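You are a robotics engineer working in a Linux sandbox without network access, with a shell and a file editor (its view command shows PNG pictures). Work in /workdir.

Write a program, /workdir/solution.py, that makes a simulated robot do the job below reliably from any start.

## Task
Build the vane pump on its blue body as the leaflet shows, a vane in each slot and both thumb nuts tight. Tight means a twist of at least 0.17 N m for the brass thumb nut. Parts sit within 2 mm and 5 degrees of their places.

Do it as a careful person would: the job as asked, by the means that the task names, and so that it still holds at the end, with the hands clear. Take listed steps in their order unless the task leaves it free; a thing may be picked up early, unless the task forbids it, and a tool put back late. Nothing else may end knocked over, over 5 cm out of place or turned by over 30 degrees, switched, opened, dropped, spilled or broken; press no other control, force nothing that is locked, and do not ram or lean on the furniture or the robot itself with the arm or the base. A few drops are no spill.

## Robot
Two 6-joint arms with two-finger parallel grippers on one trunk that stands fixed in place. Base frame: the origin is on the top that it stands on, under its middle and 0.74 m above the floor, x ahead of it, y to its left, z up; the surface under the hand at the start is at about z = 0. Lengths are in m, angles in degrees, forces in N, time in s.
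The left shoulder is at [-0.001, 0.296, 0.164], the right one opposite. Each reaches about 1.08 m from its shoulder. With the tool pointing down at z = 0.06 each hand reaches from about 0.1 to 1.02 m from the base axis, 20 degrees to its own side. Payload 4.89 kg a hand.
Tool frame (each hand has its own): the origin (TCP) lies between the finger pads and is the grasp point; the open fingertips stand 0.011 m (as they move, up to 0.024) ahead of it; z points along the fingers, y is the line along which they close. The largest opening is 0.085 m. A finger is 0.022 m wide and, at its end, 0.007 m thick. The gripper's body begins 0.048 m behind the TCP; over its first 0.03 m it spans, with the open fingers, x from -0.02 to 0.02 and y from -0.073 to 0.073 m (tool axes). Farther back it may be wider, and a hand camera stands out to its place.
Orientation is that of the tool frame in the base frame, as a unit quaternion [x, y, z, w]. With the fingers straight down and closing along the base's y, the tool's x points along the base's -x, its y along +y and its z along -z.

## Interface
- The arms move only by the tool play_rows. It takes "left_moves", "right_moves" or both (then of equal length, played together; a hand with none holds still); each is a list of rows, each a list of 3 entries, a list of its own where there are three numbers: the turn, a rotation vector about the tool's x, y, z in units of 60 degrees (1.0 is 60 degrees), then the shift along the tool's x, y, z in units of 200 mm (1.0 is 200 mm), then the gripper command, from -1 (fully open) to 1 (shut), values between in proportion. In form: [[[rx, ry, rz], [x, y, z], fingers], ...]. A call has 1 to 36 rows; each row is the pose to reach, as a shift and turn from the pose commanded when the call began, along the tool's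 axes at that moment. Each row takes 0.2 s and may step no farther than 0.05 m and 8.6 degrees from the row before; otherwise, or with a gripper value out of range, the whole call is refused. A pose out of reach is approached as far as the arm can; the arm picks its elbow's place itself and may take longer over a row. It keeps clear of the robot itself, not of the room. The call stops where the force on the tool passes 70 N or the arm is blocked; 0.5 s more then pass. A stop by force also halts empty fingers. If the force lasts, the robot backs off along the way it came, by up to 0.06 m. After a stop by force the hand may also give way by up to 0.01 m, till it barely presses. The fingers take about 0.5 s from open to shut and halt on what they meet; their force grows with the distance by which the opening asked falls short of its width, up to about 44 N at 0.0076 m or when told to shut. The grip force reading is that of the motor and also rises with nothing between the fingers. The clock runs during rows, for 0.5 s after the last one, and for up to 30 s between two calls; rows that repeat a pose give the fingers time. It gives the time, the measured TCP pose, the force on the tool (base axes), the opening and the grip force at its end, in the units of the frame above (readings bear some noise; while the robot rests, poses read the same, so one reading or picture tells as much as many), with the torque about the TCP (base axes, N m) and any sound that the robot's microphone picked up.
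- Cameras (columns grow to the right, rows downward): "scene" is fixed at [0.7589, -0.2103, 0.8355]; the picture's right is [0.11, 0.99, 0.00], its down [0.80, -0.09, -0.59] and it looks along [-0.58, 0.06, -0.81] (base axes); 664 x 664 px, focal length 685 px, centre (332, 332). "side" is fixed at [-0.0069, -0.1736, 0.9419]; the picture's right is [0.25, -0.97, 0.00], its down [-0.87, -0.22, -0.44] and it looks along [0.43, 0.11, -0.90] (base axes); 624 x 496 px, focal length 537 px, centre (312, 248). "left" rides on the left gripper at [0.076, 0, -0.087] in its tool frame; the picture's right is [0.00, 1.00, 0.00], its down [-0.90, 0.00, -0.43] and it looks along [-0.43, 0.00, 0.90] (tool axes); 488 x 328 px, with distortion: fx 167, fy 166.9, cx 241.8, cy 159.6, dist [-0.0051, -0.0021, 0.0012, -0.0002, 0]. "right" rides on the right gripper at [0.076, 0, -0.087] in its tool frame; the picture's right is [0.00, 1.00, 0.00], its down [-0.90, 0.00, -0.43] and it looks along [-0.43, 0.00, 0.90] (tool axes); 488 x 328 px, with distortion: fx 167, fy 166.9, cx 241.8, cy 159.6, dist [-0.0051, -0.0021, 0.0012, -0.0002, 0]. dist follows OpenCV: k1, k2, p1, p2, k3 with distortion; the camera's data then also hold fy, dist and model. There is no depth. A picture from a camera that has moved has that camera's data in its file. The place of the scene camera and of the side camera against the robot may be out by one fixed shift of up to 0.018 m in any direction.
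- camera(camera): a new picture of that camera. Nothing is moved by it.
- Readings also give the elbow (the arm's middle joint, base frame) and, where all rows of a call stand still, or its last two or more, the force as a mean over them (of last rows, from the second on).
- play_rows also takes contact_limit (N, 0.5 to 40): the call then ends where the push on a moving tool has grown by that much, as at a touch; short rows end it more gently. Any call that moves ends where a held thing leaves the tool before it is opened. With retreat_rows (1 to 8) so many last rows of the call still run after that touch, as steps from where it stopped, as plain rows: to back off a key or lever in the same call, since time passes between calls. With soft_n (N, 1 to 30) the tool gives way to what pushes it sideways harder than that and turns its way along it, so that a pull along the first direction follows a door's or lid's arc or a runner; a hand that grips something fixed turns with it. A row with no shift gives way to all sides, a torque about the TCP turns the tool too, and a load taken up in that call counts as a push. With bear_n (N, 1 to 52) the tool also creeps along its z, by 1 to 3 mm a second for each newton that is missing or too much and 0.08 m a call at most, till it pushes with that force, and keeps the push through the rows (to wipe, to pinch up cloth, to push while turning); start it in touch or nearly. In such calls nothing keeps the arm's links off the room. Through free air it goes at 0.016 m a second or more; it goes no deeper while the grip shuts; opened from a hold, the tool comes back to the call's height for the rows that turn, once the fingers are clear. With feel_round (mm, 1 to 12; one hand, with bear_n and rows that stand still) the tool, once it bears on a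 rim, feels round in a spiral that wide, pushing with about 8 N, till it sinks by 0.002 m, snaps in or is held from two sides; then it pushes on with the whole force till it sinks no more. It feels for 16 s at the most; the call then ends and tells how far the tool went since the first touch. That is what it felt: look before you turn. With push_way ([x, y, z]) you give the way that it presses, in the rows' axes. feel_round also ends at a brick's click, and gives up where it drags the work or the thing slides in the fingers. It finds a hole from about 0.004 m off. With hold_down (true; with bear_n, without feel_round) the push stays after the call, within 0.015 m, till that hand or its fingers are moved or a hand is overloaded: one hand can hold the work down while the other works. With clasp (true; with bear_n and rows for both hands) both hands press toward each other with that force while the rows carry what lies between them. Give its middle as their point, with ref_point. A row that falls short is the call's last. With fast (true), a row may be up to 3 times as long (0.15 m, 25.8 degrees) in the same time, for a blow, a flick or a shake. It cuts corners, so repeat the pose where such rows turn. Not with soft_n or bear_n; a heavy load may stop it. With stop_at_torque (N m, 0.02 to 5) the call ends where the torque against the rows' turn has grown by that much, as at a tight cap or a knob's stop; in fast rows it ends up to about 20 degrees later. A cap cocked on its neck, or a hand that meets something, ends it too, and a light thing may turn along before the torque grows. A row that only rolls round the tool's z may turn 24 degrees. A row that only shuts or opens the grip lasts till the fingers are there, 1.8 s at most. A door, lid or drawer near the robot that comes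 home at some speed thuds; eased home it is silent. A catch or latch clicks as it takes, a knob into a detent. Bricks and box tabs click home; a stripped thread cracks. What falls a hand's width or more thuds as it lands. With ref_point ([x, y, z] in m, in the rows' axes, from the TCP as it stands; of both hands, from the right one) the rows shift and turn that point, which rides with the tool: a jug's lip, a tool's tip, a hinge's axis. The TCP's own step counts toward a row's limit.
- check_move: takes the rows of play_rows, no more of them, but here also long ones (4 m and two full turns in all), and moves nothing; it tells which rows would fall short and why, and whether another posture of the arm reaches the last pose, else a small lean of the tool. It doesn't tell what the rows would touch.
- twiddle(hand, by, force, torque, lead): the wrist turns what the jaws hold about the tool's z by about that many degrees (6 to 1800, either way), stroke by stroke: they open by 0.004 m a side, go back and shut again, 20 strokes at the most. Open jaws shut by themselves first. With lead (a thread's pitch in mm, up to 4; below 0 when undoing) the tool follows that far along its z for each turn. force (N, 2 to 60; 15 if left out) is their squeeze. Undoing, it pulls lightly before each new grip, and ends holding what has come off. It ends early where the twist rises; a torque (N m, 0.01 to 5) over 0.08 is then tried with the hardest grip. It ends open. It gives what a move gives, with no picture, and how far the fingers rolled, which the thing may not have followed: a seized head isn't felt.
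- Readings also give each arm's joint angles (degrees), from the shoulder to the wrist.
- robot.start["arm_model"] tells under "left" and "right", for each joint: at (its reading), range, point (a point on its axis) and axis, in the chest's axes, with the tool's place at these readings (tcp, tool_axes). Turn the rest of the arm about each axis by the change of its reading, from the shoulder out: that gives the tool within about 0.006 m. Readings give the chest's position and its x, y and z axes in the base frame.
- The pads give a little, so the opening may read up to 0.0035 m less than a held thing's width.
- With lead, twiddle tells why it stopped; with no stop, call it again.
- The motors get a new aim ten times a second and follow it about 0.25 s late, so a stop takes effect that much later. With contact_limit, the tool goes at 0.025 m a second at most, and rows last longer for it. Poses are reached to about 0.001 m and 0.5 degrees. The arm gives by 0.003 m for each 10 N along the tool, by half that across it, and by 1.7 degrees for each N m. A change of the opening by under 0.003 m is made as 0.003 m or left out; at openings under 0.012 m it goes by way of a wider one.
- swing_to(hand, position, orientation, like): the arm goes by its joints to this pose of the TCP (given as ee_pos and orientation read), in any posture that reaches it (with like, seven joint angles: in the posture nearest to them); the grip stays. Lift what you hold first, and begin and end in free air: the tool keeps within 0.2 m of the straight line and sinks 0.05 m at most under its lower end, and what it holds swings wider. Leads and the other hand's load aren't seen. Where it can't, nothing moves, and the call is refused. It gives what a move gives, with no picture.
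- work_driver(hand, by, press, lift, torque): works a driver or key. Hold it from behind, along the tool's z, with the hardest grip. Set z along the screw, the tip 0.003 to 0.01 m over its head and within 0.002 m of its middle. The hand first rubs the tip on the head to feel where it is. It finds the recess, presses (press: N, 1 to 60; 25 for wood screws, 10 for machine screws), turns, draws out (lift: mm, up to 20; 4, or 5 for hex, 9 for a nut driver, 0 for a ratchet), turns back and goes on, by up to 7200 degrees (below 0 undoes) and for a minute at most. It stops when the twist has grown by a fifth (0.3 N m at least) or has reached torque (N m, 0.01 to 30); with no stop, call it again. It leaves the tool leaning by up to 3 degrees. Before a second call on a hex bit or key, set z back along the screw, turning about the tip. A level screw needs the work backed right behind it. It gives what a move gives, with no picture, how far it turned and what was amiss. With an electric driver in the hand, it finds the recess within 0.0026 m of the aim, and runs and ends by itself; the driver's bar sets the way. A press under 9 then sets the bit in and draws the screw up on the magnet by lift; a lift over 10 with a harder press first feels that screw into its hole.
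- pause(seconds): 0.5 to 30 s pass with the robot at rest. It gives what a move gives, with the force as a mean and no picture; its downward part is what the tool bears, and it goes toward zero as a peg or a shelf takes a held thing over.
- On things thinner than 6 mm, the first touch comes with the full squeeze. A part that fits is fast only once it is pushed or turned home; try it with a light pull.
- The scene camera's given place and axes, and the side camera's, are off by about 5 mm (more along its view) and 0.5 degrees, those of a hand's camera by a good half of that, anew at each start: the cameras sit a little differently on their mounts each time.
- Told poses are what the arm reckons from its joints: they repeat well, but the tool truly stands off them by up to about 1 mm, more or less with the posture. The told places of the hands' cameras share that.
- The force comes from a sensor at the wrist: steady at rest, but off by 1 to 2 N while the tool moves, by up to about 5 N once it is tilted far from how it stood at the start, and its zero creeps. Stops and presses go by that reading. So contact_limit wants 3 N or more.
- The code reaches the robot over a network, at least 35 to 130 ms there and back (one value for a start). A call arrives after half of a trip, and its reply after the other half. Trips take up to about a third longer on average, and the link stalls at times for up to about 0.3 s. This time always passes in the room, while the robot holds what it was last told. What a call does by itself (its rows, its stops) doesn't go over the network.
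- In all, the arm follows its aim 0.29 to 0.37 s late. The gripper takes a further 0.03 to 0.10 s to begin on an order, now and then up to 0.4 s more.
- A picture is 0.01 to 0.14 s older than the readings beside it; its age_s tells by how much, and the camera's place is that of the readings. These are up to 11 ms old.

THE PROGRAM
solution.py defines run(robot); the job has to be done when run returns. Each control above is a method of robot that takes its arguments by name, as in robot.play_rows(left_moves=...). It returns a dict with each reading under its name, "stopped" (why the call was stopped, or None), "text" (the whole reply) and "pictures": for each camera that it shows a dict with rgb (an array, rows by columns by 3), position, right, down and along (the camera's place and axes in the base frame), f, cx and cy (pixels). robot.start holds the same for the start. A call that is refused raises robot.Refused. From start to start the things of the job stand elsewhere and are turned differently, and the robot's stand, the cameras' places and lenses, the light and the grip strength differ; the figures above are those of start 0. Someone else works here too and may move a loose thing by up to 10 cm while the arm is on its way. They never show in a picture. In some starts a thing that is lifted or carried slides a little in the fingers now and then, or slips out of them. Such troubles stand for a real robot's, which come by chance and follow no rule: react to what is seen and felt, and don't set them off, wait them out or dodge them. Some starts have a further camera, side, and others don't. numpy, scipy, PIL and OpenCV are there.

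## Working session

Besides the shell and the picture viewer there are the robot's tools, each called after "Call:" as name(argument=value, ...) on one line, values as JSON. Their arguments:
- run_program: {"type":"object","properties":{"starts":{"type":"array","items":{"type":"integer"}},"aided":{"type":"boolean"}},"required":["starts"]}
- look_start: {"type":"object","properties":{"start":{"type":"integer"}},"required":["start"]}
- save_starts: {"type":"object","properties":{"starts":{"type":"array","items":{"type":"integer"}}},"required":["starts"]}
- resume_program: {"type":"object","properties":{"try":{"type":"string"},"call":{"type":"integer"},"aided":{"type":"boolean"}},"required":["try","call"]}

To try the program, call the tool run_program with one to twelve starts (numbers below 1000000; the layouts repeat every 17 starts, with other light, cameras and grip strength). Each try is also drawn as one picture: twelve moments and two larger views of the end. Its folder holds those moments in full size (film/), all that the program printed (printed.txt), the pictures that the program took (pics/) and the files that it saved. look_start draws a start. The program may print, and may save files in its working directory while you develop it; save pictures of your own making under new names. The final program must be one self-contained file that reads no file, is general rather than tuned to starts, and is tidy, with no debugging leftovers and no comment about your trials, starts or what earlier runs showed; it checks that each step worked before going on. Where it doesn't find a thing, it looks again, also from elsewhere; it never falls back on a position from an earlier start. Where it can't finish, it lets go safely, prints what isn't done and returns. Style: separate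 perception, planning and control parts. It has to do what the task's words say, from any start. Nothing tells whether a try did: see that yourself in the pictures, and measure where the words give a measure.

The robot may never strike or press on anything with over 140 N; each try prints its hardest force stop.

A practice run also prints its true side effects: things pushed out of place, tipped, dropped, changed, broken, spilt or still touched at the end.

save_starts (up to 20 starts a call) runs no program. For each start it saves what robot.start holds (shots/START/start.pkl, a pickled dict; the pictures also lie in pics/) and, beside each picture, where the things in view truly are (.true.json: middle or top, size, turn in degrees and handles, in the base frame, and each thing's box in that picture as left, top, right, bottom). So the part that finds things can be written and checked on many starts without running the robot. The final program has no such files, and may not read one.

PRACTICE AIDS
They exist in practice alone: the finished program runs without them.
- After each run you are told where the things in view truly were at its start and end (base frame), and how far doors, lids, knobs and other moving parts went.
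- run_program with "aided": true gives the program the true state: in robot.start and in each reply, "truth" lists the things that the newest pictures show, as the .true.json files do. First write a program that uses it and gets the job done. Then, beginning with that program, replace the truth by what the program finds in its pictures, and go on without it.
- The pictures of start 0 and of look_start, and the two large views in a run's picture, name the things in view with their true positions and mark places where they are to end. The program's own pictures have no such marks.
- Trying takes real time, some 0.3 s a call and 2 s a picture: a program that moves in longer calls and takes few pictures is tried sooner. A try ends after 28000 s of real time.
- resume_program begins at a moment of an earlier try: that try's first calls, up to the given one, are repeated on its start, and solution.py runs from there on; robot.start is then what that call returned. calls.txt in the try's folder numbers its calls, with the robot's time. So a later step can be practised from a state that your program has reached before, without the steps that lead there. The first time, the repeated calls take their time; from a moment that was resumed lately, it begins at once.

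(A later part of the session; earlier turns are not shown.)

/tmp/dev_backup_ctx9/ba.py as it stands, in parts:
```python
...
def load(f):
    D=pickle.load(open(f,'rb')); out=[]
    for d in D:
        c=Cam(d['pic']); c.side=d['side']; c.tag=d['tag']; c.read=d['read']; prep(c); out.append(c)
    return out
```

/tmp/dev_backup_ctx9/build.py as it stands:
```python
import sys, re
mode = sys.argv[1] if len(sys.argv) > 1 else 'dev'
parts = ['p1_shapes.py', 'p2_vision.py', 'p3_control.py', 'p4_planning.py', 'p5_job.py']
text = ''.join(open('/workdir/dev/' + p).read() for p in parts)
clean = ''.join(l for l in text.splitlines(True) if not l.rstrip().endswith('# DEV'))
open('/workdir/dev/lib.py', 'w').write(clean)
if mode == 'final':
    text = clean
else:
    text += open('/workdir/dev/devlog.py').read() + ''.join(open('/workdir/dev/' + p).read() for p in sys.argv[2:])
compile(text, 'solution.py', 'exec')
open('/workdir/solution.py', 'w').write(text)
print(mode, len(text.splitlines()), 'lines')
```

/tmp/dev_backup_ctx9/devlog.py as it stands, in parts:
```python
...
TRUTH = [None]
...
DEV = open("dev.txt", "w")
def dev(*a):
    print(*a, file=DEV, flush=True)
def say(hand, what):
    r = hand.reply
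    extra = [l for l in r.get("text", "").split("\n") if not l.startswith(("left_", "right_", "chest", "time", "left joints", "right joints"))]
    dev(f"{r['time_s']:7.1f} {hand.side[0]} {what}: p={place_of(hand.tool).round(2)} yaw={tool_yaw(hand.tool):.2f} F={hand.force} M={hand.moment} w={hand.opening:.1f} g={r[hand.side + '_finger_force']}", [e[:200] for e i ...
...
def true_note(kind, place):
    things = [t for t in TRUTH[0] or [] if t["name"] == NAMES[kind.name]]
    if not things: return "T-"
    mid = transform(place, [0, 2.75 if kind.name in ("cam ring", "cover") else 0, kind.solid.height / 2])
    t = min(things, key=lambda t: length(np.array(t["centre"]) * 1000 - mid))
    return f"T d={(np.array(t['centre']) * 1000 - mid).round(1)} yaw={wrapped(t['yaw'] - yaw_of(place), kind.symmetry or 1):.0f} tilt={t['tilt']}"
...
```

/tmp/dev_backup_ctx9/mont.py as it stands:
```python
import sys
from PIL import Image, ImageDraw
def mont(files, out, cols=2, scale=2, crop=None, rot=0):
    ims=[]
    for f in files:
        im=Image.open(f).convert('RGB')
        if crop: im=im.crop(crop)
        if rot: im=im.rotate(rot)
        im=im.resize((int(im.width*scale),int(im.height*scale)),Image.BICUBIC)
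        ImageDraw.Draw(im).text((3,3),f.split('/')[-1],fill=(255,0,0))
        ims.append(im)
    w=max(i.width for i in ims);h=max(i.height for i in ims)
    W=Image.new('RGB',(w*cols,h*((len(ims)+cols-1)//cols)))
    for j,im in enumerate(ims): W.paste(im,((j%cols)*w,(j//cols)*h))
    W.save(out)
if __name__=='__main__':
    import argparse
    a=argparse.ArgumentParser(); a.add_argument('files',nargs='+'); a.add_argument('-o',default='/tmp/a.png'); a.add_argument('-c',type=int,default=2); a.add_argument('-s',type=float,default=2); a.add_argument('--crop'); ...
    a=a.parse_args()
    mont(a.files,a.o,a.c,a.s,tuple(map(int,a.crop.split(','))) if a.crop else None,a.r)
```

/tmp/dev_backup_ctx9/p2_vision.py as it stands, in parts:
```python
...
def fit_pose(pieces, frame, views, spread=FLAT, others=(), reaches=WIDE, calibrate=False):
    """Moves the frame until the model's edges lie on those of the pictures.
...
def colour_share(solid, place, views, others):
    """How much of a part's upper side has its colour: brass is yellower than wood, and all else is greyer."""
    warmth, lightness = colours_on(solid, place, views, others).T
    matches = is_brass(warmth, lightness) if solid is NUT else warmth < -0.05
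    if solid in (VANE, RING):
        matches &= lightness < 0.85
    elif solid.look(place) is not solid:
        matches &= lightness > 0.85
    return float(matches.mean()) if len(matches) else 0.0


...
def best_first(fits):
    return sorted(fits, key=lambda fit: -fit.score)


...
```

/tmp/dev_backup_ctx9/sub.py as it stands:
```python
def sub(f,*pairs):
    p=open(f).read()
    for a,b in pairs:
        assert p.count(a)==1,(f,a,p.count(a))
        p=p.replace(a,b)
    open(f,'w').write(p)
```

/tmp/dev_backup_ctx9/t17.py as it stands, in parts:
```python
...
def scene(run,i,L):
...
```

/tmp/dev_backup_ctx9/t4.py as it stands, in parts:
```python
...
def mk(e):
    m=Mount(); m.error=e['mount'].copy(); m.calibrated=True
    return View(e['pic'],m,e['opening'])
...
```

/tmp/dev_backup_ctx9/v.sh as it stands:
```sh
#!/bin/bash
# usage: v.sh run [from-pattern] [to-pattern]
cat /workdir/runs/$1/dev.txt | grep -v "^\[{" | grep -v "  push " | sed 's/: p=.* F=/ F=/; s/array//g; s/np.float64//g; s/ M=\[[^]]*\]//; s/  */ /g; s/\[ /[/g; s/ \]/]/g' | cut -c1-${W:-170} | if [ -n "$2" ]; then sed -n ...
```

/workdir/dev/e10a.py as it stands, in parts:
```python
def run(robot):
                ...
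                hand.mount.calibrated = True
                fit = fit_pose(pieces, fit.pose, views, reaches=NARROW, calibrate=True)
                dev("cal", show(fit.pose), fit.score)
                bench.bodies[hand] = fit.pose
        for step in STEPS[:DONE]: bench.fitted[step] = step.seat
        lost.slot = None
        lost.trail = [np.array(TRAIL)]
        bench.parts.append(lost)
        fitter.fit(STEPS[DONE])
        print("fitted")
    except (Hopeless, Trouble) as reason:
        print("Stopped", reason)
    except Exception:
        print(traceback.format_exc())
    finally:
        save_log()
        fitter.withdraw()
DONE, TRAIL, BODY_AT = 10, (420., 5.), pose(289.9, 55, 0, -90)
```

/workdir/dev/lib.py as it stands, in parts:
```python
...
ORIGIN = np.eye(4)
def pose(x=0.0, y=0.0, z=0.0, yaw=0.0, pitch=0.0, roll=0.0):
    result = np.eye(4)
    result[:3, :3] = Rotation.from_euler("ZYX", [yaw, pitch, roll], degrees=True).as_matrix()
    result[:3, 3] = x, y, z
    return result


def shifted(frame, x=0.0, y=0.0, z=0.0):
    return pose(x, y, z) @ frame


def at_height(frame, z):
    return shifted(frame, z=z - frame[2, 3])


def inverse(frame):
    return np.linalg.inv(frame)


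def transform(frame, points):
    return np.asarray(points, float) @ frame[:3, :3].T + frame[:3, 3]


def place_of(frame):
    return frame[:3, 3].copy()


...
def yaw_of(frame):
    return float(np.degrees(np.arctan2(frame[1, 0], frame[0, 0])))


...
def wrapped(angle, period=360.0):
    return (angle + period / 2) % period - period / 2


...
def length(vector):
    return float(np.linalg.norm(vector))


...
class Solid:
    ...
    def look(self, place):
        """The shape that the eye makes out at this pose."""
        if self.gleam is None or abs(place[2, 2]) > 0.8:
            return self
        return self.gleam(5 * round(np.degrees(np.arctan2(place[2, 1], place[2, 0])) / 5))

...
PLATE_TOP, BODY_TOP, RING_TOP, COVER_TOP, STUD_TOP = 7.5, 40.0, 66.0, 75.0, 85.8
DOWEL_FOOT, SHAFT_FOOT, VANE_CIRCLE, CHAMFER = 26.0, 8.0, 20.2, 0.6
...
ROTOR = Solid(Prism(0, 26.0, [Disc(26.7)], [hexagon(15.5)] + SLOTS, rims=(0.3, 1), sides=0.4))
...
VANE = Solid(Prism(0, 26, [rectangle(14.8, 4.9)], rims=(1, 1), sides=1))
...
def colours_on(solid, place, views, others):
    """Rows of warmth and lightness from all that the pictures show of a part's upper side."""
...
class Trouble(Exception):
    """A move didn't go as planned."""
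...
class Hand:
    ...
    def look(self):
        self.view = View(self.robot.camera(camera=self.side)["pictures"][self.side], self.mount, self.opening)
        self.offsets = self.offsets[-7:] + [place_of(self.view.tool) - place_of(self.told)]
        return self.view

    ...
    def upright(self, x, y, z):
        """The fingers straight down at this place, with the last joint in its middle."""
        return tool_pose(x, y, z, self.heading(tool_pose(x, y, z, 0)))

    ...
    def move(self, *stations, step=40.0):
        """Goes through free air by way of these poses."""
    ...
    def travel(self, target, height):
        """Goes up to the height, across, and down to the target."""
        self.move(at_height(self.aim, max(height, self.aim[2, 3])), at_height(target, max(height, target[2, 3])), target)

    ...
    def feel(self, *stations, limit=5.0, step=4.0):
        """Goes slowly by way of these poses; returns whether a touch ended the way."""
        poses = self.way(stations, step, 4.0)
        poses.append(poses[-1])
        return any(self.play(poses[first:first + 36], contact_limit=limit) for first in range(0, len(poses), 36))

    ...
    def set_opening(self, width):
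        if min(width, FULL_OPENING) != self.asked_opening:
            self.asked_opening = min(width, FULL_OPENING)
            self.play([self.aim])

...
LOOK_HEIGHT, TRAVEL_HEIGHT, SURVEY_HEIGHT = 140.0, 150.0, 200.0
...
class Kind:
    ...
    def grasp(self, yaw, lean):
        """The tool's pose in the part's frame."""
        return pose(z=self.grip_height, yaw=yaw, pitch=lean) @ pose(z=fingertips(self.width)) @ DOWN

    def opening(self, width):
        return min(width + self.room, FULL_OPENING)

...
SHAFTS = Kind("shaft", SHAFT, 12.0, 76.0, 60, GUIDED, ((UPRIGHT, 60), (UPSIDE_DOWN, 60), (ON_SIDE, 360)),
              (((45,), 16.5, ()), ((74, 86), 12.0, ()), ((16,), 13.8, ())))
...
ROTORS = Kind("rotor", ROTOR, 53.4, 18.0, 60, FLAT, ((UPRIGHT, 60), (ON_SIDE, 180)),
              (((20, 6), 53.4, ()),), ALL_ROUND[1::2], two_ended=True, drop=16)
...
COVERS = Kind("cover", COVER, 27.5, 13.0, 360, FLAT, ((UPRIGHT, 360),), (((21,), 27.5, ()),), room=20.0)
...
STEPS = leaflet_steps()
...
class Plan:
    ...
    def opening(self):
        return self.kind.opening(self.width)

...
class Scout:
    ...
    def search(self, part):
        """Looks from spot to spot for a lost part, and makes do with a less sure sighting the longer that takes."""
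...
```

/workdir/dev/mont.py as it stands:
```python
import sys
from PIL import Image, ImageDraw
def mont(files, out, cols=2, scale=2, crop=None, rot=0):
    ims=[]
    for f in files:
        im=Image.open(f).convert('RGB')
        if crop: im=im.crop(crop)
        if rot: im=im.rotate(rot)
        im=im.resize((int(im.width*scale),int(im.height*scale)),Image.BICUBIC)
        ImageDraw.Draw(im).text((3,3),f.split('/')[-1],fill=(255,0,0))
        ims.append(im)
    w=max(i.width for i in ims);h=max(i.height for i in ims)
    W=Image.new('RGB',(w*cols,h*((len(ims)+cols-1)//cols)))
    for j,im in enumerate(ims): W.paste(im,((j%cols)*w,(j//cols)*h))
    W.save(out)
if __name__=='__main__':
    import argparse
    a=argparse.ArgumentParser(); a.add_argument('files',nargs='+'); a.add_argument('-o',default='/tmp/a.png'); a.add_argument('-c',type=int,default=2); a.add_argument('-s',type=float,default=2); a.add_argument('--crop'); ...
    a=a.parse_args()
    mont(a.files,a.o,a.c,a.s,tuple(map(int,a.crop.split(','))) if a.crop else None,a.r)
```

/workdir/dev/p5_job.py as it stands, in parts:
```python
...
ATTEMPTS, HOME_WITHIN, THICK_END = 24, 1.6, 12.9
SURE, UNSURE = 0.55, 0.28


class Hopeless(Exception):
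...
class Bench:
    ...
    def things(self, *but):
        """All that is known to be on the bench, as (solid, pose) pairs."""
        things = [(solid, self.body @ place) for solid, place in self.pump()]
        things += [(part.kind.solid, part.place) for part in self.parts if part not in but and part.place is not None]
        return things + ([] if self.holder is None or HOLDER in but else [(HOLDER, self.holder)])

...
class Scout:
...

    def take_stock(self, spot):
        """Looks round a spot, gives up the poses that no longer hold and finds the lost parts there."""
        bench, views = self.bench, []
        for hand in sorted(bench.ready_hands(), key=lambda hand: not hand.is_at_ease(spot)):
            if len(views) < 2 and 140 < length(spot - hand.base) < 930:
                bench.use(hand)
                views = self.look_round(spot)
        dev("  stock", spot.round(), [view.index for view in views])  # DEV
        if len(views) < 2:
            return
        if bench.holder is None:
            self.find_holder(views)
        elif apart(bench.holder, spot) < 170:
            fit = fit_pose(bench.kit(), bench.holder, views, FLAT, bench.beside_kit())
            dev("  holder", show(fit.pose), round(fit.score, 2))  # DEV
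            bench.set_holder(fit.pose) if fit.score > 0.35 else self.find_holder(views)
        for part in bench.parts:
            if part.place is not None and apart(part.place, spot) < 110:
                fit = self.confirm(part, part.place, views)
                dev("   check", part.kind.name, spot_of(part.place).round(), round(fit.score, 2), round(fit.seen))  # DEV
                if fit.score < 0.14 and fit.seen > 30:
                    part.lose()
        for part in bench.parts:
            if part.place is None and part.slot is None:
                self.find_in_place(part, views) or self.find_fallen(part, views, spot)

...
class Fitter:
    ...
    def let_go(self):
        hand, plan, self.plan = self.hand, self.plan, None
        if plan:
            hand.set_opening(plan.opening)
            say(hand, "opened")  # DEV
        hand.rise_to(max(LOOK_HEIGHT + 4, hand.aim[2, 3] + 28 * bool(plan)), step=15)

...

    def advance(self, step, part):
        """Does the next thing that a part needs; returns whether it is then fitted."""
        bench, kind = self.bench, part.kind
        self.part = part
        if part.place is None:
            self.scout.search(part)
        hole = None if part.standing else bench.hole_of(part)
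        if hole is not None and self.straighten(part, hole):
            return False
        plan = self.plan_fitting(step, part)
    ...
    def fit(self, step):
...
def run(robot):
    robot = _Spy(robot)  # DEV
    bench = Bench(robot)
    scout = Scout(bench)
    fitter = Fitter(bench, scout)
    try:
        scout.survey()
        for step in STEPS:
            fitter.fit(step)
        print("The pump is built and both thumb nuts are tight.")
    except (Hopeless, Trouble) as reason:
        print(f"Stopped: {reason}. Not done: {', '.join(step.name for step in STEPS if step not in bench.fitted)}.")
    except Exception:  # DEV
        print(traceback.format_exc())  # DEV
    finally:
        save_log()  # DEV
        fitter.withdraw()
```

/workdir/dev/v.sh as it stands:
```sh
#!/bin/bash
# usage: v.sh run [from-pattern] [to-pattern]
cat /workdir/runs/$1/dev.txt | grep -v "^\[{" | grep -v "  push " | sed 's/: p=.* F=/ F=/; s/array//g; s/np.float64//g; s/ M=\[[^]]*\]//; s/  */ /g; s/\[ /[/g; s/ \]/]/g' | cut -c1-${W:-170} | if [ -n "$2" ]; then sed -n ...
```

```bash
cd /workdir/dev && cat t17.py | head -30; cat t4.py | head -20; awk '$2>539 && $2<543.5' /workdir/runs/037_start50/calls.txt
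```

```text
from t4 import *
import re
def scene(run,i,L):
    txt=open(f'/workdir/runs/{run}/dev.txt').read()
    T=L[i]['truth']
    side=L[i]['side']
    m=re.search(r'calibrated '+side+r' \d+ \[(.*?)\] \[(.*?)\]',txt)
    xyz=[float(a) for a in m[1].split()]; body=pose(*xyz,float(m[2].split()[0]))
    hs=[(int(a[0]),a[1],a[2]) for a in re.findall(r'stock .*? \[(\d+),.*\n\s+holder \[(.*?)\] \[(.*?)\]',txt)]
    others=[(BODY,body)]
    if hs:
        h=min(hs,key=lambda h:abs(h[0]-i)); holder=pose(*[float(a) for a in h[1].split()],float(h[2].split()[0])); others.append((HOLDER,holder))
    for kk,nn in N.items():
        others+=[(SOL[kk],tplace(kk,t)) for t in T if t['name']==nn and t['tilt']<4]
    return others
CASES=[('031_start0',(46,49,52),(340,-339,7),194),('031_start6',(43,),(396,-57,7),25),('031_start6',(46,),(396,-57,7),25),('031_start7',(43,46),(335,-121,21),63),('031_start12',(48,51,54),(238,-60,21),80),
 ('031_start12',(128,131),(126,201,7),None),('031_start14',(644,647,650),(372,-108,7),None),('031_start3',(39,42),(308,257,7),None),('029_start14',(66,),(350,-198,7),None),('029_start9',(63,),(284,-80,7),None)]
if __name__=='__main__':
  for run,firsts,c,d in CASES[int(sys.argv[1])::2]:
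    L=load(run)
    for first in firsts:
        n=2 if (run,first)==('031_start6',46) else 3
        views=[mk(e) for e in L[first:first+n]]
        others=scene(run,first,L)
        t0=time.time()
        fits=resting_fits(SHAFT,SHAFTS.attitudes,views,[(np.array(c[:2]),35,z) for z in (0,14)],others)
        print(run[4:],first,int(views[0].eye[2]),d,[((transform(f.pose,SHAFT.middle)-c).round().astype(int).tolist(),round(tilt_of(f.pose)),round(np.degrees(np.arctan2(f.pose[1,2],f.pose[0,2])))%360,round(f.score,2)) for f in fits[:4]],f'{time.time()-t0:.0f}s',flush=True)
from data import *
from lib import *
import time
np.set_printoptions(suppress=True, linewidth=200)
N={"dowel": "pump dowel", "shaft": "hex drive shaft", "cam ring": "black cam ring", "rotor": "slotted rotor", "vane": "carbon vane", "cover": "pump cover", "thumb nut": "brass thumb nut"}
SOL={"dowel":DOWEL,"shaft":SHAFT,"cam ring":RING,"rotor":ROTOR,"vane":VANE,"cover":COVER,"thumb nut":NUT}
UP=ORIGIN;SIDE=pose(pitch=90);OVER=pose(pitch=180)
ATT={"dowel":[(UP,0),(SIDE,180)],"shaft":[(UP,60),(SIDE,360)],"cam ring":[(UP,360),(OVER,360)],"rotor":[(UP,60),(SIDE,180)],"vane":[(UP,180),(pose(roll=90),180),(SIDE,180)],"cover":[(UP,360),(OVER,360)],"thumb nut":[(UP,0),(OVER,0),(SIDE,360)]}
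def mk(e):
    m=Mount(); m.error=e['mount'].copy(); m.calibrated=True
    return View(e['pic'],m,e['opening'])
def tplace(k,t):
    p=pose(*(np.array(t['centre'])*1000),t['yaw'])
    return p@pose(0,-2.75 if k in('cam ring','cover') else 0,-SOL[k].height/2)
def events(run):
    L=load(run); lying=[]
    for i,e in enumerate(L):
        for n in e['notes']:
            if n[0]=='drop': yield L,i,n
if __name__=='__main__':
318 539.3 s play_rows
319 540.4 s play_rows
320 541.5 s play_rows
321 542.8 s play_rows
```

```bash
cd /workdir/dev && cat > t27.py <<'EOF'
from t17 import *
import glob
# true vanes (lying, from '=>' lines with small error) against false ones
for f in sorted(glob.glob('/workdir/runs/03[1-7]_start*/dev.txt'))[int(sys.argv[1])::2]:
    run=f.split('/')[-2]; lines=open(f).read().split('\n'); L=None; n=0; m_=0
    for i,l in enumerate(lines):
        m=re.match(r'\s+=>\s+\[(.*?)\] \[(.*?)\] (\S+) T d=\[(.*?)\]',l)
        if not m: continue
        prev=[k for k in lines[max(0,i-8):i] if 'fits vane' in k]
        if not prev or 'fits vane' not in lines[i-1]: continue
        idx=eval(re.search(r'fits vane (\[.*?\])',prev[-1])[1])
        place=pose(*map(float,m[1].split()),*map(float,m[2].split())); err=length(list(map(float,m[4].split())))
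        good=err<4
        if good and n>=2 or not good and m_>=4: continue
        n+=good; m_+=not good
        L=L or load(run)
        views=[mk(L[k]) for k in idx]
        try: others=[(s,p) for s,p in scene(run,idx[0],L) if s is not VANE]
        except Exception: continue
        t=colours_on(VANE,place,views,others)
        if len(t)>10: print('GOOD' if good else 'bad ',run[2:],m[3],transform(place,VANE.middle).round().astype(int),'warm',np.percentile(t[:,0],[15,50,85]).round(2),'light',np.percentile(t[:,1],[15,50,85]).round(2),flush=True)
EOF
(python t27.py 0 > /tmp/o0 2>&1 & python t27.py 1 > /tmp/o1 2>&1; wait); cat /tmp/o0 /tmp/o1 | grep -v Warn | sort | sed 's/  */ /g' | cut -c1-130
```

```text
GOOD 1_start10 0.77 [ 172 -297 17] warm [-0.14 -0.13 -0.12] light [0.46 0.49 0.62]
GOOD 1_start10 0.82 [ 164 -238 16] warm [-0.13 -0.13 -0.12] light [0.39 0.52 0.68]
GOOD 1_start7 0.69 [318 -88 16] warm [-0.13 -0.13 -0.12] light [0.47 0.66 0.71]
GOOD 1_start7 0.81 [346 -39 3] warm [-0.13 -0.12 -0.11] light [0.47 0.55 0.67]
GOOD 2_start17 0.86 [ 296 -188 17] warm [-0.14 -0.14 -0.13] light [0.47 0.6 0.64]
GOOD 2_start20 0.53 [357 556 10] warm [-0.13 -0.11 -0.07] light [0.17 0.24 0.34]
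GOOD 2_start20 0.86 [338 344 7] warm [-0.14 -0.14 -0.13] light [0.46 0.56 0.63]
GOOD 2_start22 0.79 [ 244 -249 3] warm [-0.14 -0.13 -0.12] light [0.46 0.59 0.67]
GOOD 2_start22 0.81 [260 -94 17] warm [-0.14 -0.13 -0.12] light [0.46 0.56 0.67]
GOOD 2_start23 0.64 [200 164 15] warm [-0.12 -0.11 -0.1 ] light [0.47 0.52 0.57]
GOOD 2_start23 0.67 [160 -35 13] warm [-0.12 -0.11 -0.11] light [0.45 0.57 0.76]
GOOD 2_start28 0.78 [ 238 -101 16] warm [-0.14 -0.13 -0.12] light [0.42 0.46 0.53]
GOOD 2_start30 0.78 [421 9 7] warm [-0.12 -0.1 -0.09] light [0.44 0.51 0.57]
GOOD 2_start30 0.83 [ 359 -204 21] warm [-0.13 -0.13 -0.12] light [0.46 0.51 0.57]
GOOD 2_start31 0.75 [ 225 -238 15] warm [-0.14 -0.13 -0.11] light [0.36 0.39 0.43]
GOOD 2_start31 0.83 [ 169 -142 2] warm [-0.14 -0.13 -0.12] light [0.44 0.58 0.64]
GOOD 3_start33 0.84 [231 -82 16] warm [-0.14 -0.13 -0.12] light [0.49 0.56 0.64]
GOOD 3_start33 0.86 [420 5 2] warm [-0.12 -0.1 -0.09] light [0.43 0.53 0.59]
GOOD 3_start34 0.81 [ 290 -233 17] warm [-0.14 -0.13 -0.13] light [0.47 0.59 0.63]
GOOD 3_start34 0.86 [ 293 -238 17] warm [-0.14 -0.13 -0.12] light [0.47 0.59 0.63]
GOOD 3_start38 0.78 [327 -41 3] warm [-0.13 -0.12 -0.11] light [0.44 0.49 0.64]
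GOOD 3_start38 0.82 [327 -41 3] warm [-0.13 -0.12 -0.11] light [0.45 0.51 0.63]
GOOD 3_start46 0.8 [150 -58 16] warm [-0.14 -0.13 -0.12] light [0.47 0.52 0.61]
GOOD 7_start49 0.83 [ 83 -88 2] warm [-0.14 -0.13 -0.11] light [0.48 0.54 0.61]
GOOD 7_start49 0.84 [ 228 -142 16] warm [-0.14 -0.13 -0.12] light [0.47 0.64 0.66]
GOOD 7_start50 0.71 [ 211 -186 22] warm [-0.14 -0.13 -0.12] light [0.44 0.51 0.64]
GOOD 7_start50 0.79 [260 -41 2] warm [-0.13 -0.12 -0.1 ] light [0.43 0.5 0.6 ]
GOOD 7_start52 0.71 [ 320 -163 16] warm [-0.14 -0.13 -0.12] light [0.49 0.65 0.69]
GOOD 7_start52 0.87 [ 293 -158 17] warm [-0.14 -0.13 -0.12] light [0.52 0.54 0.64]
GOOD 7_start53 0.79 [199 66 22] warm [-0.13 -0.12 -0.1 ] light [0.41 0.47 0.52]
GOOD 7_start54 0.78 [333 449 15] warm [-0.13 -0.12 -0.11] light [0.51 0.54 0.63]
GOOD 7_start54 0.85 [213 346 16] warm [-0.13 -0.13 -0.12] light [0.44 0.53 0.66]
GOOD 7_start56 0.67 [238 -91 21] warm [-0.14 -0.13 -0.12] light [0.48 0.56 0.58]
GOOD 7_start56 0.84 [178 -9 2] warm [-0.14 -0.13 -0.12] light [0.42 0.6 0.71]
GOOD 7_start58 0.55 [361 42 7] warm [-0.14 -0.13 -0.11] light [0.28 0.31 0.44]
GOOD 7_start58 0.75 [337 47 22] warm [-0.13 -0.13 -0.12] light [0.17 0.27 0.37]
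GOOD 7_start59 0.81 [316 -13 29] warm [-0.14 -0.13 -0.12] light [0.46 0.61 0.65]
bad 3_start33 0.43 [275 115 12] warm [-0.13 -0.11 -0.08] light [0.72 0.81 0.9 ]
bad 7_start54 0.47 [244 558 20] warm [-0.35 -0.32 -0.12] light [0.29 0.37 0.41]
bad 7_start54 0.47 [256 588 20] warm [-0.36 -0.31 -0.18] light [0.26 0.34 0.47]
bad 7_start54 0.48 [247 545 20] warm [-0.35 -0.34 -0.33] light [0.37 0.4 0.44]
bad 7_start54 0.58 [244 557 20] warm [-0.12 -0.12 -0.11] light [0.52 0.61 0.78]
```

```bash
cd /workdir/dev && cat > t28.py <<'EOF'
import re,glob,numpy as np,collections
rows=[]
for f in sorted(glob.glob('/workdir/runs/03[2-7]_start*/dev.txt')):
    step=None; plan=None; ins=None
    for l in open(f):
        if l.startswith('=='): step=' '.join(l.split()[1:3])
        if l.startswith('  plan'): plan=l
        if 'in hand' in l: ih=l
        if 'inspected' in l and step.startswith('vane'):
            m=re.search(r'T d=\[(.*?)\] yaw=(\S+)',l)
            if not m: continue
            d=np.array(list(map(float,m[1].split())))
            g=re.search(r'goal \[(.*?)\] \[(.*?)\] drop (\S+) leans (\S+)',plan)
            goal=np.array(list(map(float,g[1].split())))
            by=round((goal[1]-55)/100)*100+55
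            u=goal[:2]-[290,by]; r=np.linalg.norm(goal[:2]+d[:2]-[290,by])
            rows.append((f.split('/')[-2],step,r,float(m[2]),g[3],g[4]))
by=collections.defaultdict(list)
for r in rows: by[r[1]].append(r[2])
for k,v in sorted(by.items()): print(k,len(v),np.sort(v).round(1))
for r in rows:
    if r[2]>22.3 or abs(r[3])>3: print(r)
EOF
python t28.py; ls /workdir/start0/pics; python - <<'EOF'
import json,glob
f=glob.glob('/workdir/shots/0/pics/*scene*.true.json')
print(f)
d=json.load(open(f[0]))
for t in (d if isinstance(d,list) else d['things']):
    if 'vane' in t['name'] or 'body' in t['name'] or 'rotor' in t['name']: print(t)
EOF
```

```text
vane 1 19 [20.  20.  20.  20.  20.  20.  20.  20.  21.  21.  21.  21.  21.1 22.
 22.  23.  23.  29.  58.3]
vane 2 19 [19.7 19.7 19.7 19.8 19.8 20.3 20.5 20.6 20.6 20.6 20.6 20.6 20.6 20.6
 20.6 21.1 25.6 43.5 51.3]
vane 3 19 [18.8 19.2 19.7 19.7 19.7 19.7 19.7 19.7 20.3 20.6 20.6 20.6 20.6 20.6
 20.6 21.1 22.  43.6 51.8]
vane 4 19 [20.  20.  20.  20.  20.  20.  20.  20.  20.  20.  20.  20.  20.  21.
 21.  21.  22.  29.  58.4]
vane 5 19 [19.7 19.7 19.7 19.7 19.7 19.7 19.8 19.8 19.8 20.2 20.2 20.6 20.6 20.6
 20.6 21.1 21.1 43.8 78.9]
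vane 6 18 [18.9 19.3 19.7 19.7 19.7 19.7 19.7 20.2 20.2 20.3 20.6 20.6 20.6 20.6
 20.6 21.  43.5 78.5]
('033_start33', 'vane 1', np.float64(23.040427513394793), 5.0, '12', '0')
('033_start38', 'vane 1', np.float64(58.30266717741138), -0.0, '12', '0')
('033_start38', 'vane 2', np.float64(51.27185290195783), 1.0, '12', '0')
('033_start38', 'vane 3', np.float64(51.84650904352191), -0.0, '12', '0')
('033_start38', 'vane 4', np.float64(58.35925376493431), -0.0, '12', '0')
('033_start38', 'vane 5', np.float64(78.88726196287966), 2.0, '12', '0')
('033_start38', 'vane 6', np.float64(78.52898191113903), -0.0, '12', '0')
('033_start40', 'vane 1', np.float64(29.02757654369376), -1.0, '12', '0')
('033_start40', 'vane 2', np.float64(43.47183110935172), 0.0, '12', '0')
('033_start40', 'vane 3', np.float64(43.562830486551285), -2.0, '12', '0')
('033_start40', 'vane 4', np.float64(28.990001724732615), -1.0, '12', '0')
('033_start40', 'vane 5', np.float64(43.84610016865809), -1.0, '12', '0')
('033_start40', 'vane 6', np.float64(43.46401385054075), 0.0, '12', '0')
('037_start53', 'vane 2', np.float64(25.55077298243634), 1.0, '12', '0')
('037_start54', 'vane 1', np.float64(22.99003479771182), -3.0, '12', '1')
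('037_start56', 'vane 6', np.float64(21.013864470867773), -4.0, '12', '0')
000_left.json
000_left.png
000_right.json
000_right.png
000_scene.json
000_scene.png
000_side.json
000_side.png
['/workdir/shots/0/pics/000_scene.true.json']
{'name': 'slotted rotor', 'centre': [0.313, 0.189, 0.013], 'size': [0.054, 0.053, 0.026], 'yaw': 164.0, 'tilt': 0, 'foot_top_z': [0.0, 0.026], 'box': [567, 379, 608, 419]}
{'name': 'carbon vane', 'centre': [0.294, -0.173, 0.018], 'size': [0.015, 0.005, 0.026], 'yaw': -111.0, 'tilt': 0, 'foot_top_z': [0.005, 0.031], 'box': [321, 403, 333, 415]}
{'name': 'carbon vane', 'centre': [0.277, -0.218, 0.018], 'size': [0.015, 0.005, 0.026], 'yaw': -111.0, 'tilt': 0, 'foot_top_z': [0.005, 0.031], 'box': [287, 395, 299, 407]}
{'name': 'carbon vane', 'centre': [0.26, -0.263, 0.018], 'size': [0.015, 0.005, 0.026], 'yaw': -111.0, 'tilt': 0, 'foot_top_z': [0.005, 0.031], 'box': [254, 388, 266, 399]}
{'name': 'carbon vane', 'centre': [0.329, -0.187, 0.018], 'size': [0.015, 0.005, 0.026], 'yaw': -111.0, 'tilt': 0, 'foot_top_z': [0.005, 0.031], 'box': [314, 427, 325, 439]}
{'name': 'carbon vane', 'centre': [0.312, -0.231, 0.018], 'size': [0.015, 0.005, 0.026], 'yaw': -111.0, 'tilt': 0, 'foot_top_z': [0.005, 0.031], 'box': [279, 419, 291, 431]}
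{'name': 'carbon vane', 'centre': [0.295, -0.276, 0.018], 'size': [0.015, 0.005, 0.026], 'yaw': -111.0, 'tilt': 0, 'foot_top_z': [0.005, 0.031], 'box': [245, 411, 257, 423]}
{'name': 'vane pump leaflet', 'centre': [0.628, -0.084, 0.133], 'size': [0.42, 0.193, 0.265], 'yaw': -89.0, 'tilt': 0, 'foot_top_z': [0.0, 0.265], 'box': [227, 563, 664, 664]}
```

```bash
cd /workdir/dev && for a in "037_start53 2" "037_start54 1" "033_start33 1" "037_start56 1" "037_start56 4"; do set -- $a; echo "--- $a"; W=150 ./v.sh $1 "== vane $2" "inspected" | tail -11 | grep -v "^==\|holder\|check\|stock"; done
```

```text
--- 037_start53 2
 plan left grasp [0. 0. 40.41] [0. -0. 0.] w 4.9 goal [307.02 144.74 40.] [-29.97 0. 0.] drop 12 leans 0 0
 located 105 [215.56 11.14 0.] [-93.9 0. 0.] 0.77 328 T d=[0.7 0.2 0.] yaw=-0 tilt=0
 located 106 [215.26 10.68 0.] [-93.95 0. 0.] 0.7 319 T d=[1. 0.7 0.] yaw=-0 tilt=0
 1024.6 l shut F=[0.4 0.3 0.1] w=5.1 g=29.7 
 in hand 107 T d=[0.7 0.7 -0.2] yaw=-1 tilt=1
 in hand 108 T d=[0.3 0.8 -0.5] yaw=-0 tilt=1
 before entry False [0.04 -0.42 28.32] [0.31 0.5 0.05]
 1037.6 l inserted foot [-0.35 0.05 11.72] [0.31 0.5 0.05] F=[0.7 0.5 -0.2] w=4.9 g=29.3 
 1038.8 l opened F=[0.5 0.5 0.] w=16.7 g=0.1 
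 1055.0 l pressed, proud -1.18 F=[-0.1 1.1 0.] w=0.0 g=26.6 
 inspected 109 [-0.01 -0.01 0.] [-0.02 0. 0.] 0.26 7 T d=[5. -2.7 0.] yaw=1 tilt=0
--- 037_start54 1
 plan left grasp [0. 0. 40.41] [0. -0. 0.] w 4.9 goal [289.84 534.71 40.] [90.17 0. 0.] drop 12 leans 1 0
 located 86 [332.59 449.53 1.64] [43. -1.17 0.08] 0.67 40 T d=[0.6 -0.3 -1.6] yaw=-0 tilt=0
 located 87 [332.56 449.62 1.65] [42.73 -1.17 0.09] 0.73 83 T d=[0.6 -0.4 -1.6] yaw=0 tilt=0
 930.2 l shut F=[0.3 -0.4 1.4] w=4.9 g=34.2 
 in hand 88 T d=[0.7 -0.4 -1.3] yaw=-0 tilt=1
 in hand 89 T d=[1. -0.2 -2.] yaw=0 tilt=1
 before entry False [-0.32 0.42 28.02] [-0.33 0.07 0.]
 943.1 l inserted foot [0.28 0.01 11.92] [-0.33 0.07 0.] F=[-0.2 0. 1.2] w=4.9 g=34.0 
 944.6 l opened F=[-0.1 -0.2 1.5] w=16.7 g=0.1 
 961.0 l pressed, proud -0.68 F=[-0.1 0.8 1.6] w=0.0 g=29.3 
 inspected 90 [-0.17 0.03 0.] [0.05 0. 0.] 0.55 22 T d=[0.2 -2.7 0.] yaw=-3 tilt=0
--- 033_start33 1
 in hand 151 T d=[-1. -0.5 -0.1] yaw=-0 tilt=0
 in hand 152 T d=[-0.5 -0.2 0.3] yaw=-0 tilt=0
 before entry False [0.19 0.61 27.83] [-0. -0.01 0.41]
 1449.7 r inserted foot [-0.12 -0.28 26.03] [-0. -0.01 0.41] F=[-0.1 0.6 2.1] w=4.7 g=37.1 ["stopped in row 4 (right hand): the force on the tool chan
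 1452.4 r bearing 10 F=[-1.2 1.2 11.3] w=4.7 g=37.1 
 1454.3 r borne foot [0.65 -0.67 26.53] [-0.08 -0.26 -0.] F=[-0.7 0.6 1.8] w=4.7 g=37.2 
 1462.1 r bearing 12 F=[0.4 1.7 1.6] w=4.7 g=36.7 ['the right tool went since the first touch: [0.0014, -0.0015, -0.0153]', 'stopped in row 10 (right 
 1464.0 r felt round foot [1.97 0.78 10.73] [0.97 0.15 0.08] F=[0. 1.3 0.5] w=4.7 g=37.0 
 1465.1 r opened F=[-0.2 0.5 1.] w=16.8 g=0.1 
 1482.0 r pressed, proud 0.21 F=[-0.4 -0.1 1.9] w=0.0 g=32.2 
 inspected 153 [0.03 0. 0.] [0.07 0. 0.] 0.6 22 T d=[1.2 -2.4 0.] yaw=5 tilt=0
--- 037_start56 1
 plan right grasp [0. 0. 40.41] [180. -0. 0.] w 4.9 goal [290.04 33.72 40.] [-90.09 0. 0.] drop 12 leans 0 0
 located 110 [254.01 -140.1 0.] [-81.96 0. 0.] 0.67 325 T d=[0.9 0.2 0.] yaw=-0 tilt=0
 located 111 [253.92 -140.26 0.] [-81.84 0. 0.] 0.58 269 T d=[1. 0.4 0.] yaw=-0 tilt=0
 1207.3 r shut F=[-0.6 0.3 -0.1] w=4.8 g=27.0 
 in hand 112 T d=[0.4 0.6 0.1] yaw=0 tilt=0
 in hand 113 T d=[-0.1 1.2 -2.4] yaw=0 tilt=1
 before entry False [-0.34 -0.02 28.19] [-0.07 0.11 0.49]
 1219.7 r inserted foot [-0.14 0.38 12.49] [-0.07 0.11 0.49] F=[0. -0.3 -0.1] w=4.8 g=26.5 
 1220.8 r opened F=[-0.1 -0.3 0.1] w=16.8 g=0.0 
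 1237.2 r pressed, proud 0.22 F=[-0.6 -0.3 0.1] w=0.0 g=23.6 
 inspected 114 [0.1 -0.09 0.] [0.02 0. 0.] 0.64 22 T d=[-0. -0.7 0.] yaw=2 tilt=0
--- 037_start56 4
 plan right grasp [0. 0. 40.41] [180. -0. 0.] w 4.9 goal [290.1 74.12 40.] [-90.09 0. 0.] drop 12 leans 0 0
 located 134 [254.15 -140.78 0.] [-81.95 0. 0.] 0.81 218 T d=[-0.3 1.7 0.] yaw=4 tilt=0
 located 135 [253.89 -140.3 0.] [-82.12 0. 0.] 0.8 160 T d=[0.1 1.1 0.] yaw=4 tilt=0
 1447.1 r shut F=[-0.6 -0.1 -0.2] w=5.2 g=25.9 
 in hand 136 T d=[-0.3 2. 0.2] yaw=-1 tilt=0
 in hand 137 T d=[-0.2 1.1 -0.1] yaw=0 tilt=0
 before entry False [0.2 0.53 27.74] [-0.07 -0.13 0.49]
 1460.1 r inserted foot [0. 0.13 12.14] [-0.07 -0.13 0.49] F=[0. 0.1 -1.1] w=4.8 g=26.1 
 1461.2 r opened F=[-0.1 0.1 -0.9] w=16.8 g=0.0 
 1478.7 r pressed, proud -0.09 F=[-1. 0.5 0.3] w=0.0 g=23.2 
 inspected 138 [0. -0.04 0.] [-0.1 0. 0.] 0.55 20 T d=[-0.1 2.9 0.] yaw=0 tilt=0
```

View /workdir/runs/037_start53/film.png

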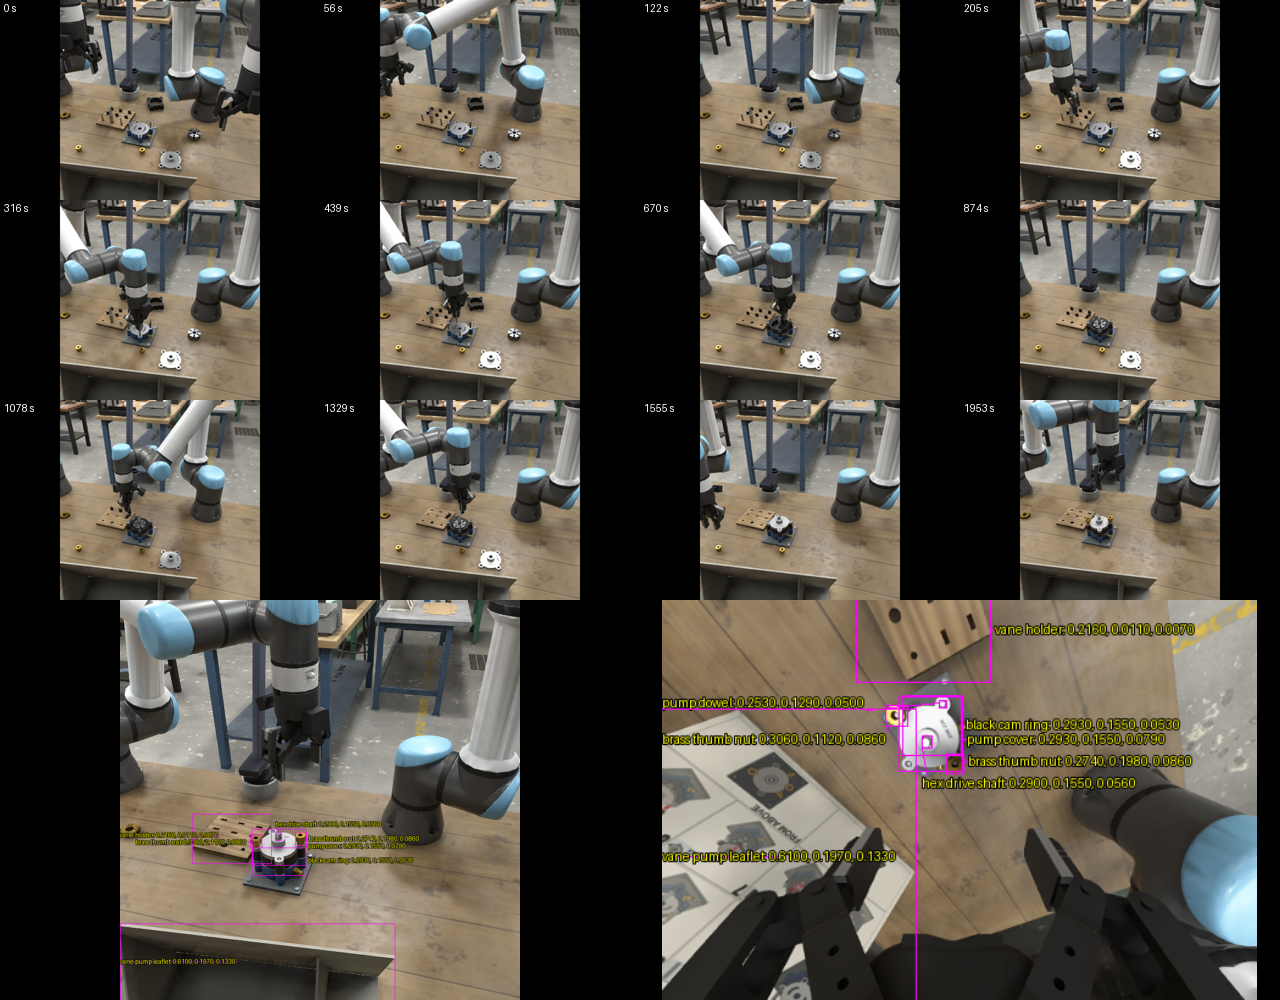

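```bash
cd /workdir && ls runs | head -8; for d in runs/001_start0 runs/002_start0 runs/003_start0; do echo $d $(ls $d/pics | grep png | tr '\n' ' ' | cut -c1-400); done; ls pics | head
```

```text
002_start0
003_start0
004_start0
005_start0
006_start0
007_start0
008_start0
009_start0
runs/001_start0
runs/002_start0 000_left.png 000_right.png 000_scene.png 000_side.png 002_left.png 007_left.png 011_left.png 016_left.png 021_left.png 026_left.png 031_left.png 035_left.png 040_left.png 043_left.png 045_left.png 047_left.png 050_left.png 052_left.png
runs/003_start0 000_left.png 000_right.png 000_scene.png 000_side.png 003_left.png 006_left.png 008_left.png 010_left.png 013_left.png 015_left.png 017_left.png 020_left.png 022_left.png 024_left.png 027_left.png 029_left.png 031_left.png 034_left.png 036_left.png 038_left.png 041_left.png 043_left.png 048_left.png 053_left.png 058_left.png 063_left.png 068_left.png 073_left.png 077_left.png 082_left.png 088_left
a.png
b.png
nut0.png
nut1.png
scenes.png
wedge.pngls: cannot access 'runs/001_start0/pics': No such file or directory
```

```bash
cd /workdir && python dev/mont.py runs/002_start0/pics/0{11,16,21,26,31,35}_left.png -c 3 -s 0.9 -o /tmp/a.png
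```

```text
(no output)
```

View /tmp/a.png

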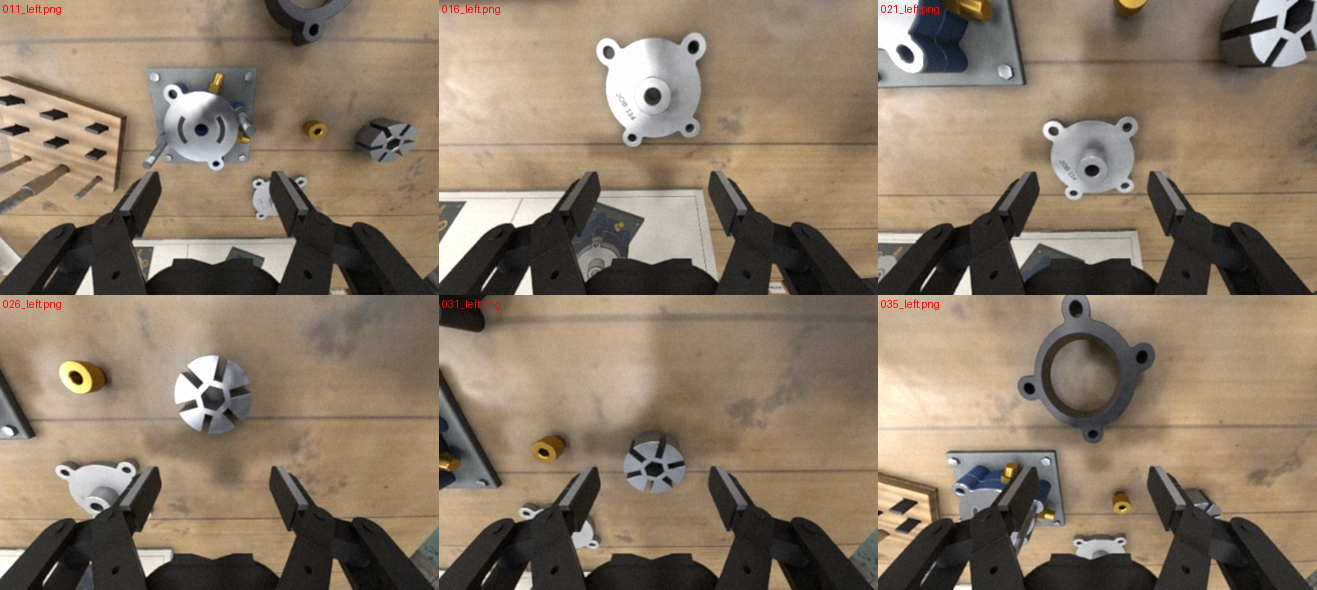

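```bash
cd /workdir && python dev/mont.py runs/002_start0/pics/0{43,45,47,50,52}_left.png -c 3 -s 1.0 -o /tmp/a.png
```

```text
(no output)
```

View /tmp/a.png

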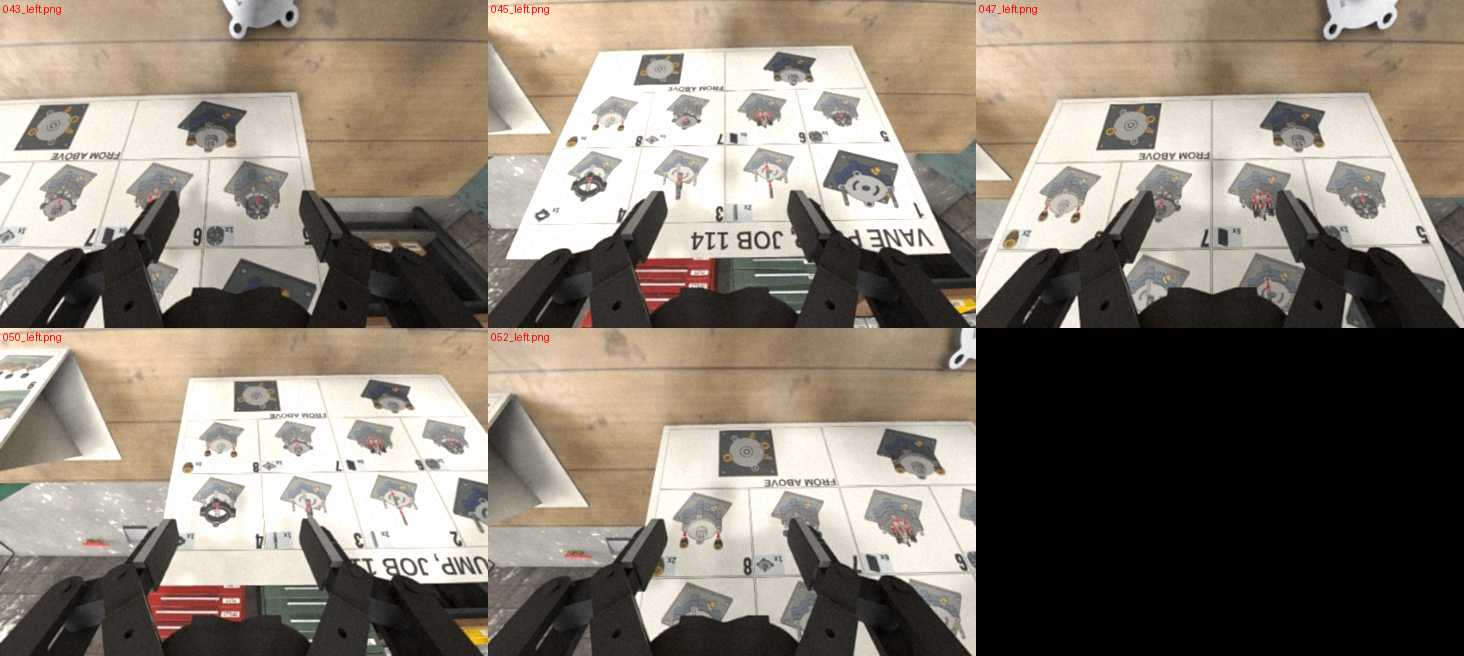

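```bash
cd /workdir/dev && cat > /tmp/ed2.py <<'EOF'
from sub import sub
sub('p2_vision.py',
('''    """How much of a part's upper side has its colour: brass is yellower than wood, and all else is greyer."""''',
 '''    """How much of a part's upper side has its colour: brass is yellower than wood, and all else is greyer, but not blue."""'''),
('''        matches &= lightness < 0.85
''','''        matches &= (lightness < 0.85) & (warmth > -0.24)
'''))
sub('p5_job.py',
('''SURE, UNSURE = 0.55, 0.28
''','''SURE, UNSURE = 0.55, 0.28
ROTOR_TURN, ROTOR_STROKE, ROTOR_PLAY = 300.0, 80.0, 6.0
'''),
('''    def take_stock(self, spot):
''','''    def rotor_turn(self):
        """How far the fitted rotor is turned from its place, as far as its six slots tell."""
        bench = self.bench
        seat, views = shifted(bench.body, z=BODY_TOP), [bench.hand.look()]
        others = [(solid, place) for solid, place in bench.things() if solid not in (ROTOR, VANE)]
        fits = best_first(fit_pose([(ROTOR, ORIGIN)], seat @ pose(yaw=yaw), views, (0.5, 0.5, 0, 0, 0, 5), others)
                          for yaw in range(0, 60, 6))
        dev("  rotor", views[0].index, [(round(wrapped(yaw_of(inverse(seat) @ f.pose), 60), 1), round(f.score, 2)) for f in fits[:5]], round(fits[0].seen), true_note(ROTORS, seat), true_vanes())  # DEV
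        return wrapped(yaw_of(inverse(seat) @ fits[0].pose), 60)

    def take_stock(self, spot):
'''),
('''    def advance(self, step, part):
''','''    def turn_rotor(self):
        """Turns the rotor round by its shaft, so that the cam ring pushes back the vanes that have slid outward."""
        hand = self.hand
        grip = hand.upright(*place_of(self.bench.body @ pose(z=SHAFT_FOOT) @ SHAFTS.grasp(0, 0)))
        hand.set_opening(SHAFTS.opening(SHAFTS.width))
        hand.travel(at_height(grip, LOOK_HEIGHT + 4), LOOK_HEIGHT + 4)
        if hand.feel(grip, limit=6):
            raise Trouble("the fingers met something beside the shaft")
        turned = self.scout.rotor_turn()
        for _ in range(7):
            stroke = min(ROTOR_STROKE, ROTOR_TURN - turned)
            hand.set_opening(SHAFTS.opening(SHAFTS.width))
            hand.move(grip @ pose(yaw=stroke / 2))
            hand.set_opening(SHAFTS.width - 5)
            hand.move(grip @ pose(yaw=-stroke / 2))
            say(hand, f"stroke {stroke:.1f}")  # DEV
            lag = wrapped(turned + stroke - self.scout.rotor_turn(), 60)
            if lag > 2 * ROTOR_PLAY:
                raise Trouble("the rotor doesn't turn freely")
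            turned += stroke - lag
            if turned > ROTOR_TURN - 1.5:
                return hand.move(hand.aim @ pose(yaw=ROTOR_PLAY / 2))
        raise Trouble("the rotor doesn't come round to its place")

    def bed_vanes(self):
        for _ in range(3):
            try:
                return self.turn_rotor()
            except Trouble as trouble:
                print(f"vanes: {trouble}.")
            finally:
                self.hand.set_opening(SHAFTS.opening(SHAFTS.width))
                self.let_go()
                self.scout.rotor_turn()  # DEV

    def advance(self, step, part):
'''),
('''        for step in STEPS:
            fitter.fit(step)
''','''        for step in STEPS:
            if step.kind is COVERS:
                fitter.bed_vanes()
            fitter.fit(step)
'''))
open('devlog.py','a').write('''def true_vanes():
    T = TRUTH[0] or []
    c = [t for t in T if t["name"] == "hex drive shaft"]
    if not c: return ""
    c = c[0]
    return f"shaft {c['yaw'] % 60} r=" + str([(round(1000 * length(np.subtract(t["centre"], c["centre"])[:2]), 1), round(t["centre"][2] * 1000)) for t in T if t["name"] == "carbon vane"])
''')
s=open('e10.py').read().replace("        fitter.fit(STEPS[DONE])","        if DONE == 11: fitter.bed_vanes()\n        else: fitter.fit(STEPS[DONE])")
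open('e10.py','w').write(s)
EOF
PYTHONPATH=. python /tmp/ed2.py; cp e10.py e10a.py; echo 'DONE, TRAIL, BODY_AT = 11, (420., 5.), pose(289.9, 155, 0, -90)' >> e10a.py; python build.py dev e10a.py; grep -B3 -m1 "== cover" /workdir/runs/037_start53/dev.txt | cut -c1-100
```

```text
dev 2303 lines
 1459.5 r       push 6 miss [-0.52  0.27  3.91]: p=[265.52 142.46  90.13] yaw=45.18 F=[-2.7 -0.1 11.
 1460.8 r pressed, proud -0.09: p=[265.82 141.46  90.23] yaw=45.03 F=[-0.2 -0.9  0. ] M=[ 0.12 -0.02
  inspected 148 [-0.07 -0.04  0.  ] [-0.01  0.    0.  ] 0.65 20 T d=[-0.1 -0.7  0. ] yaw=-0 tilt=180
== cover 
```

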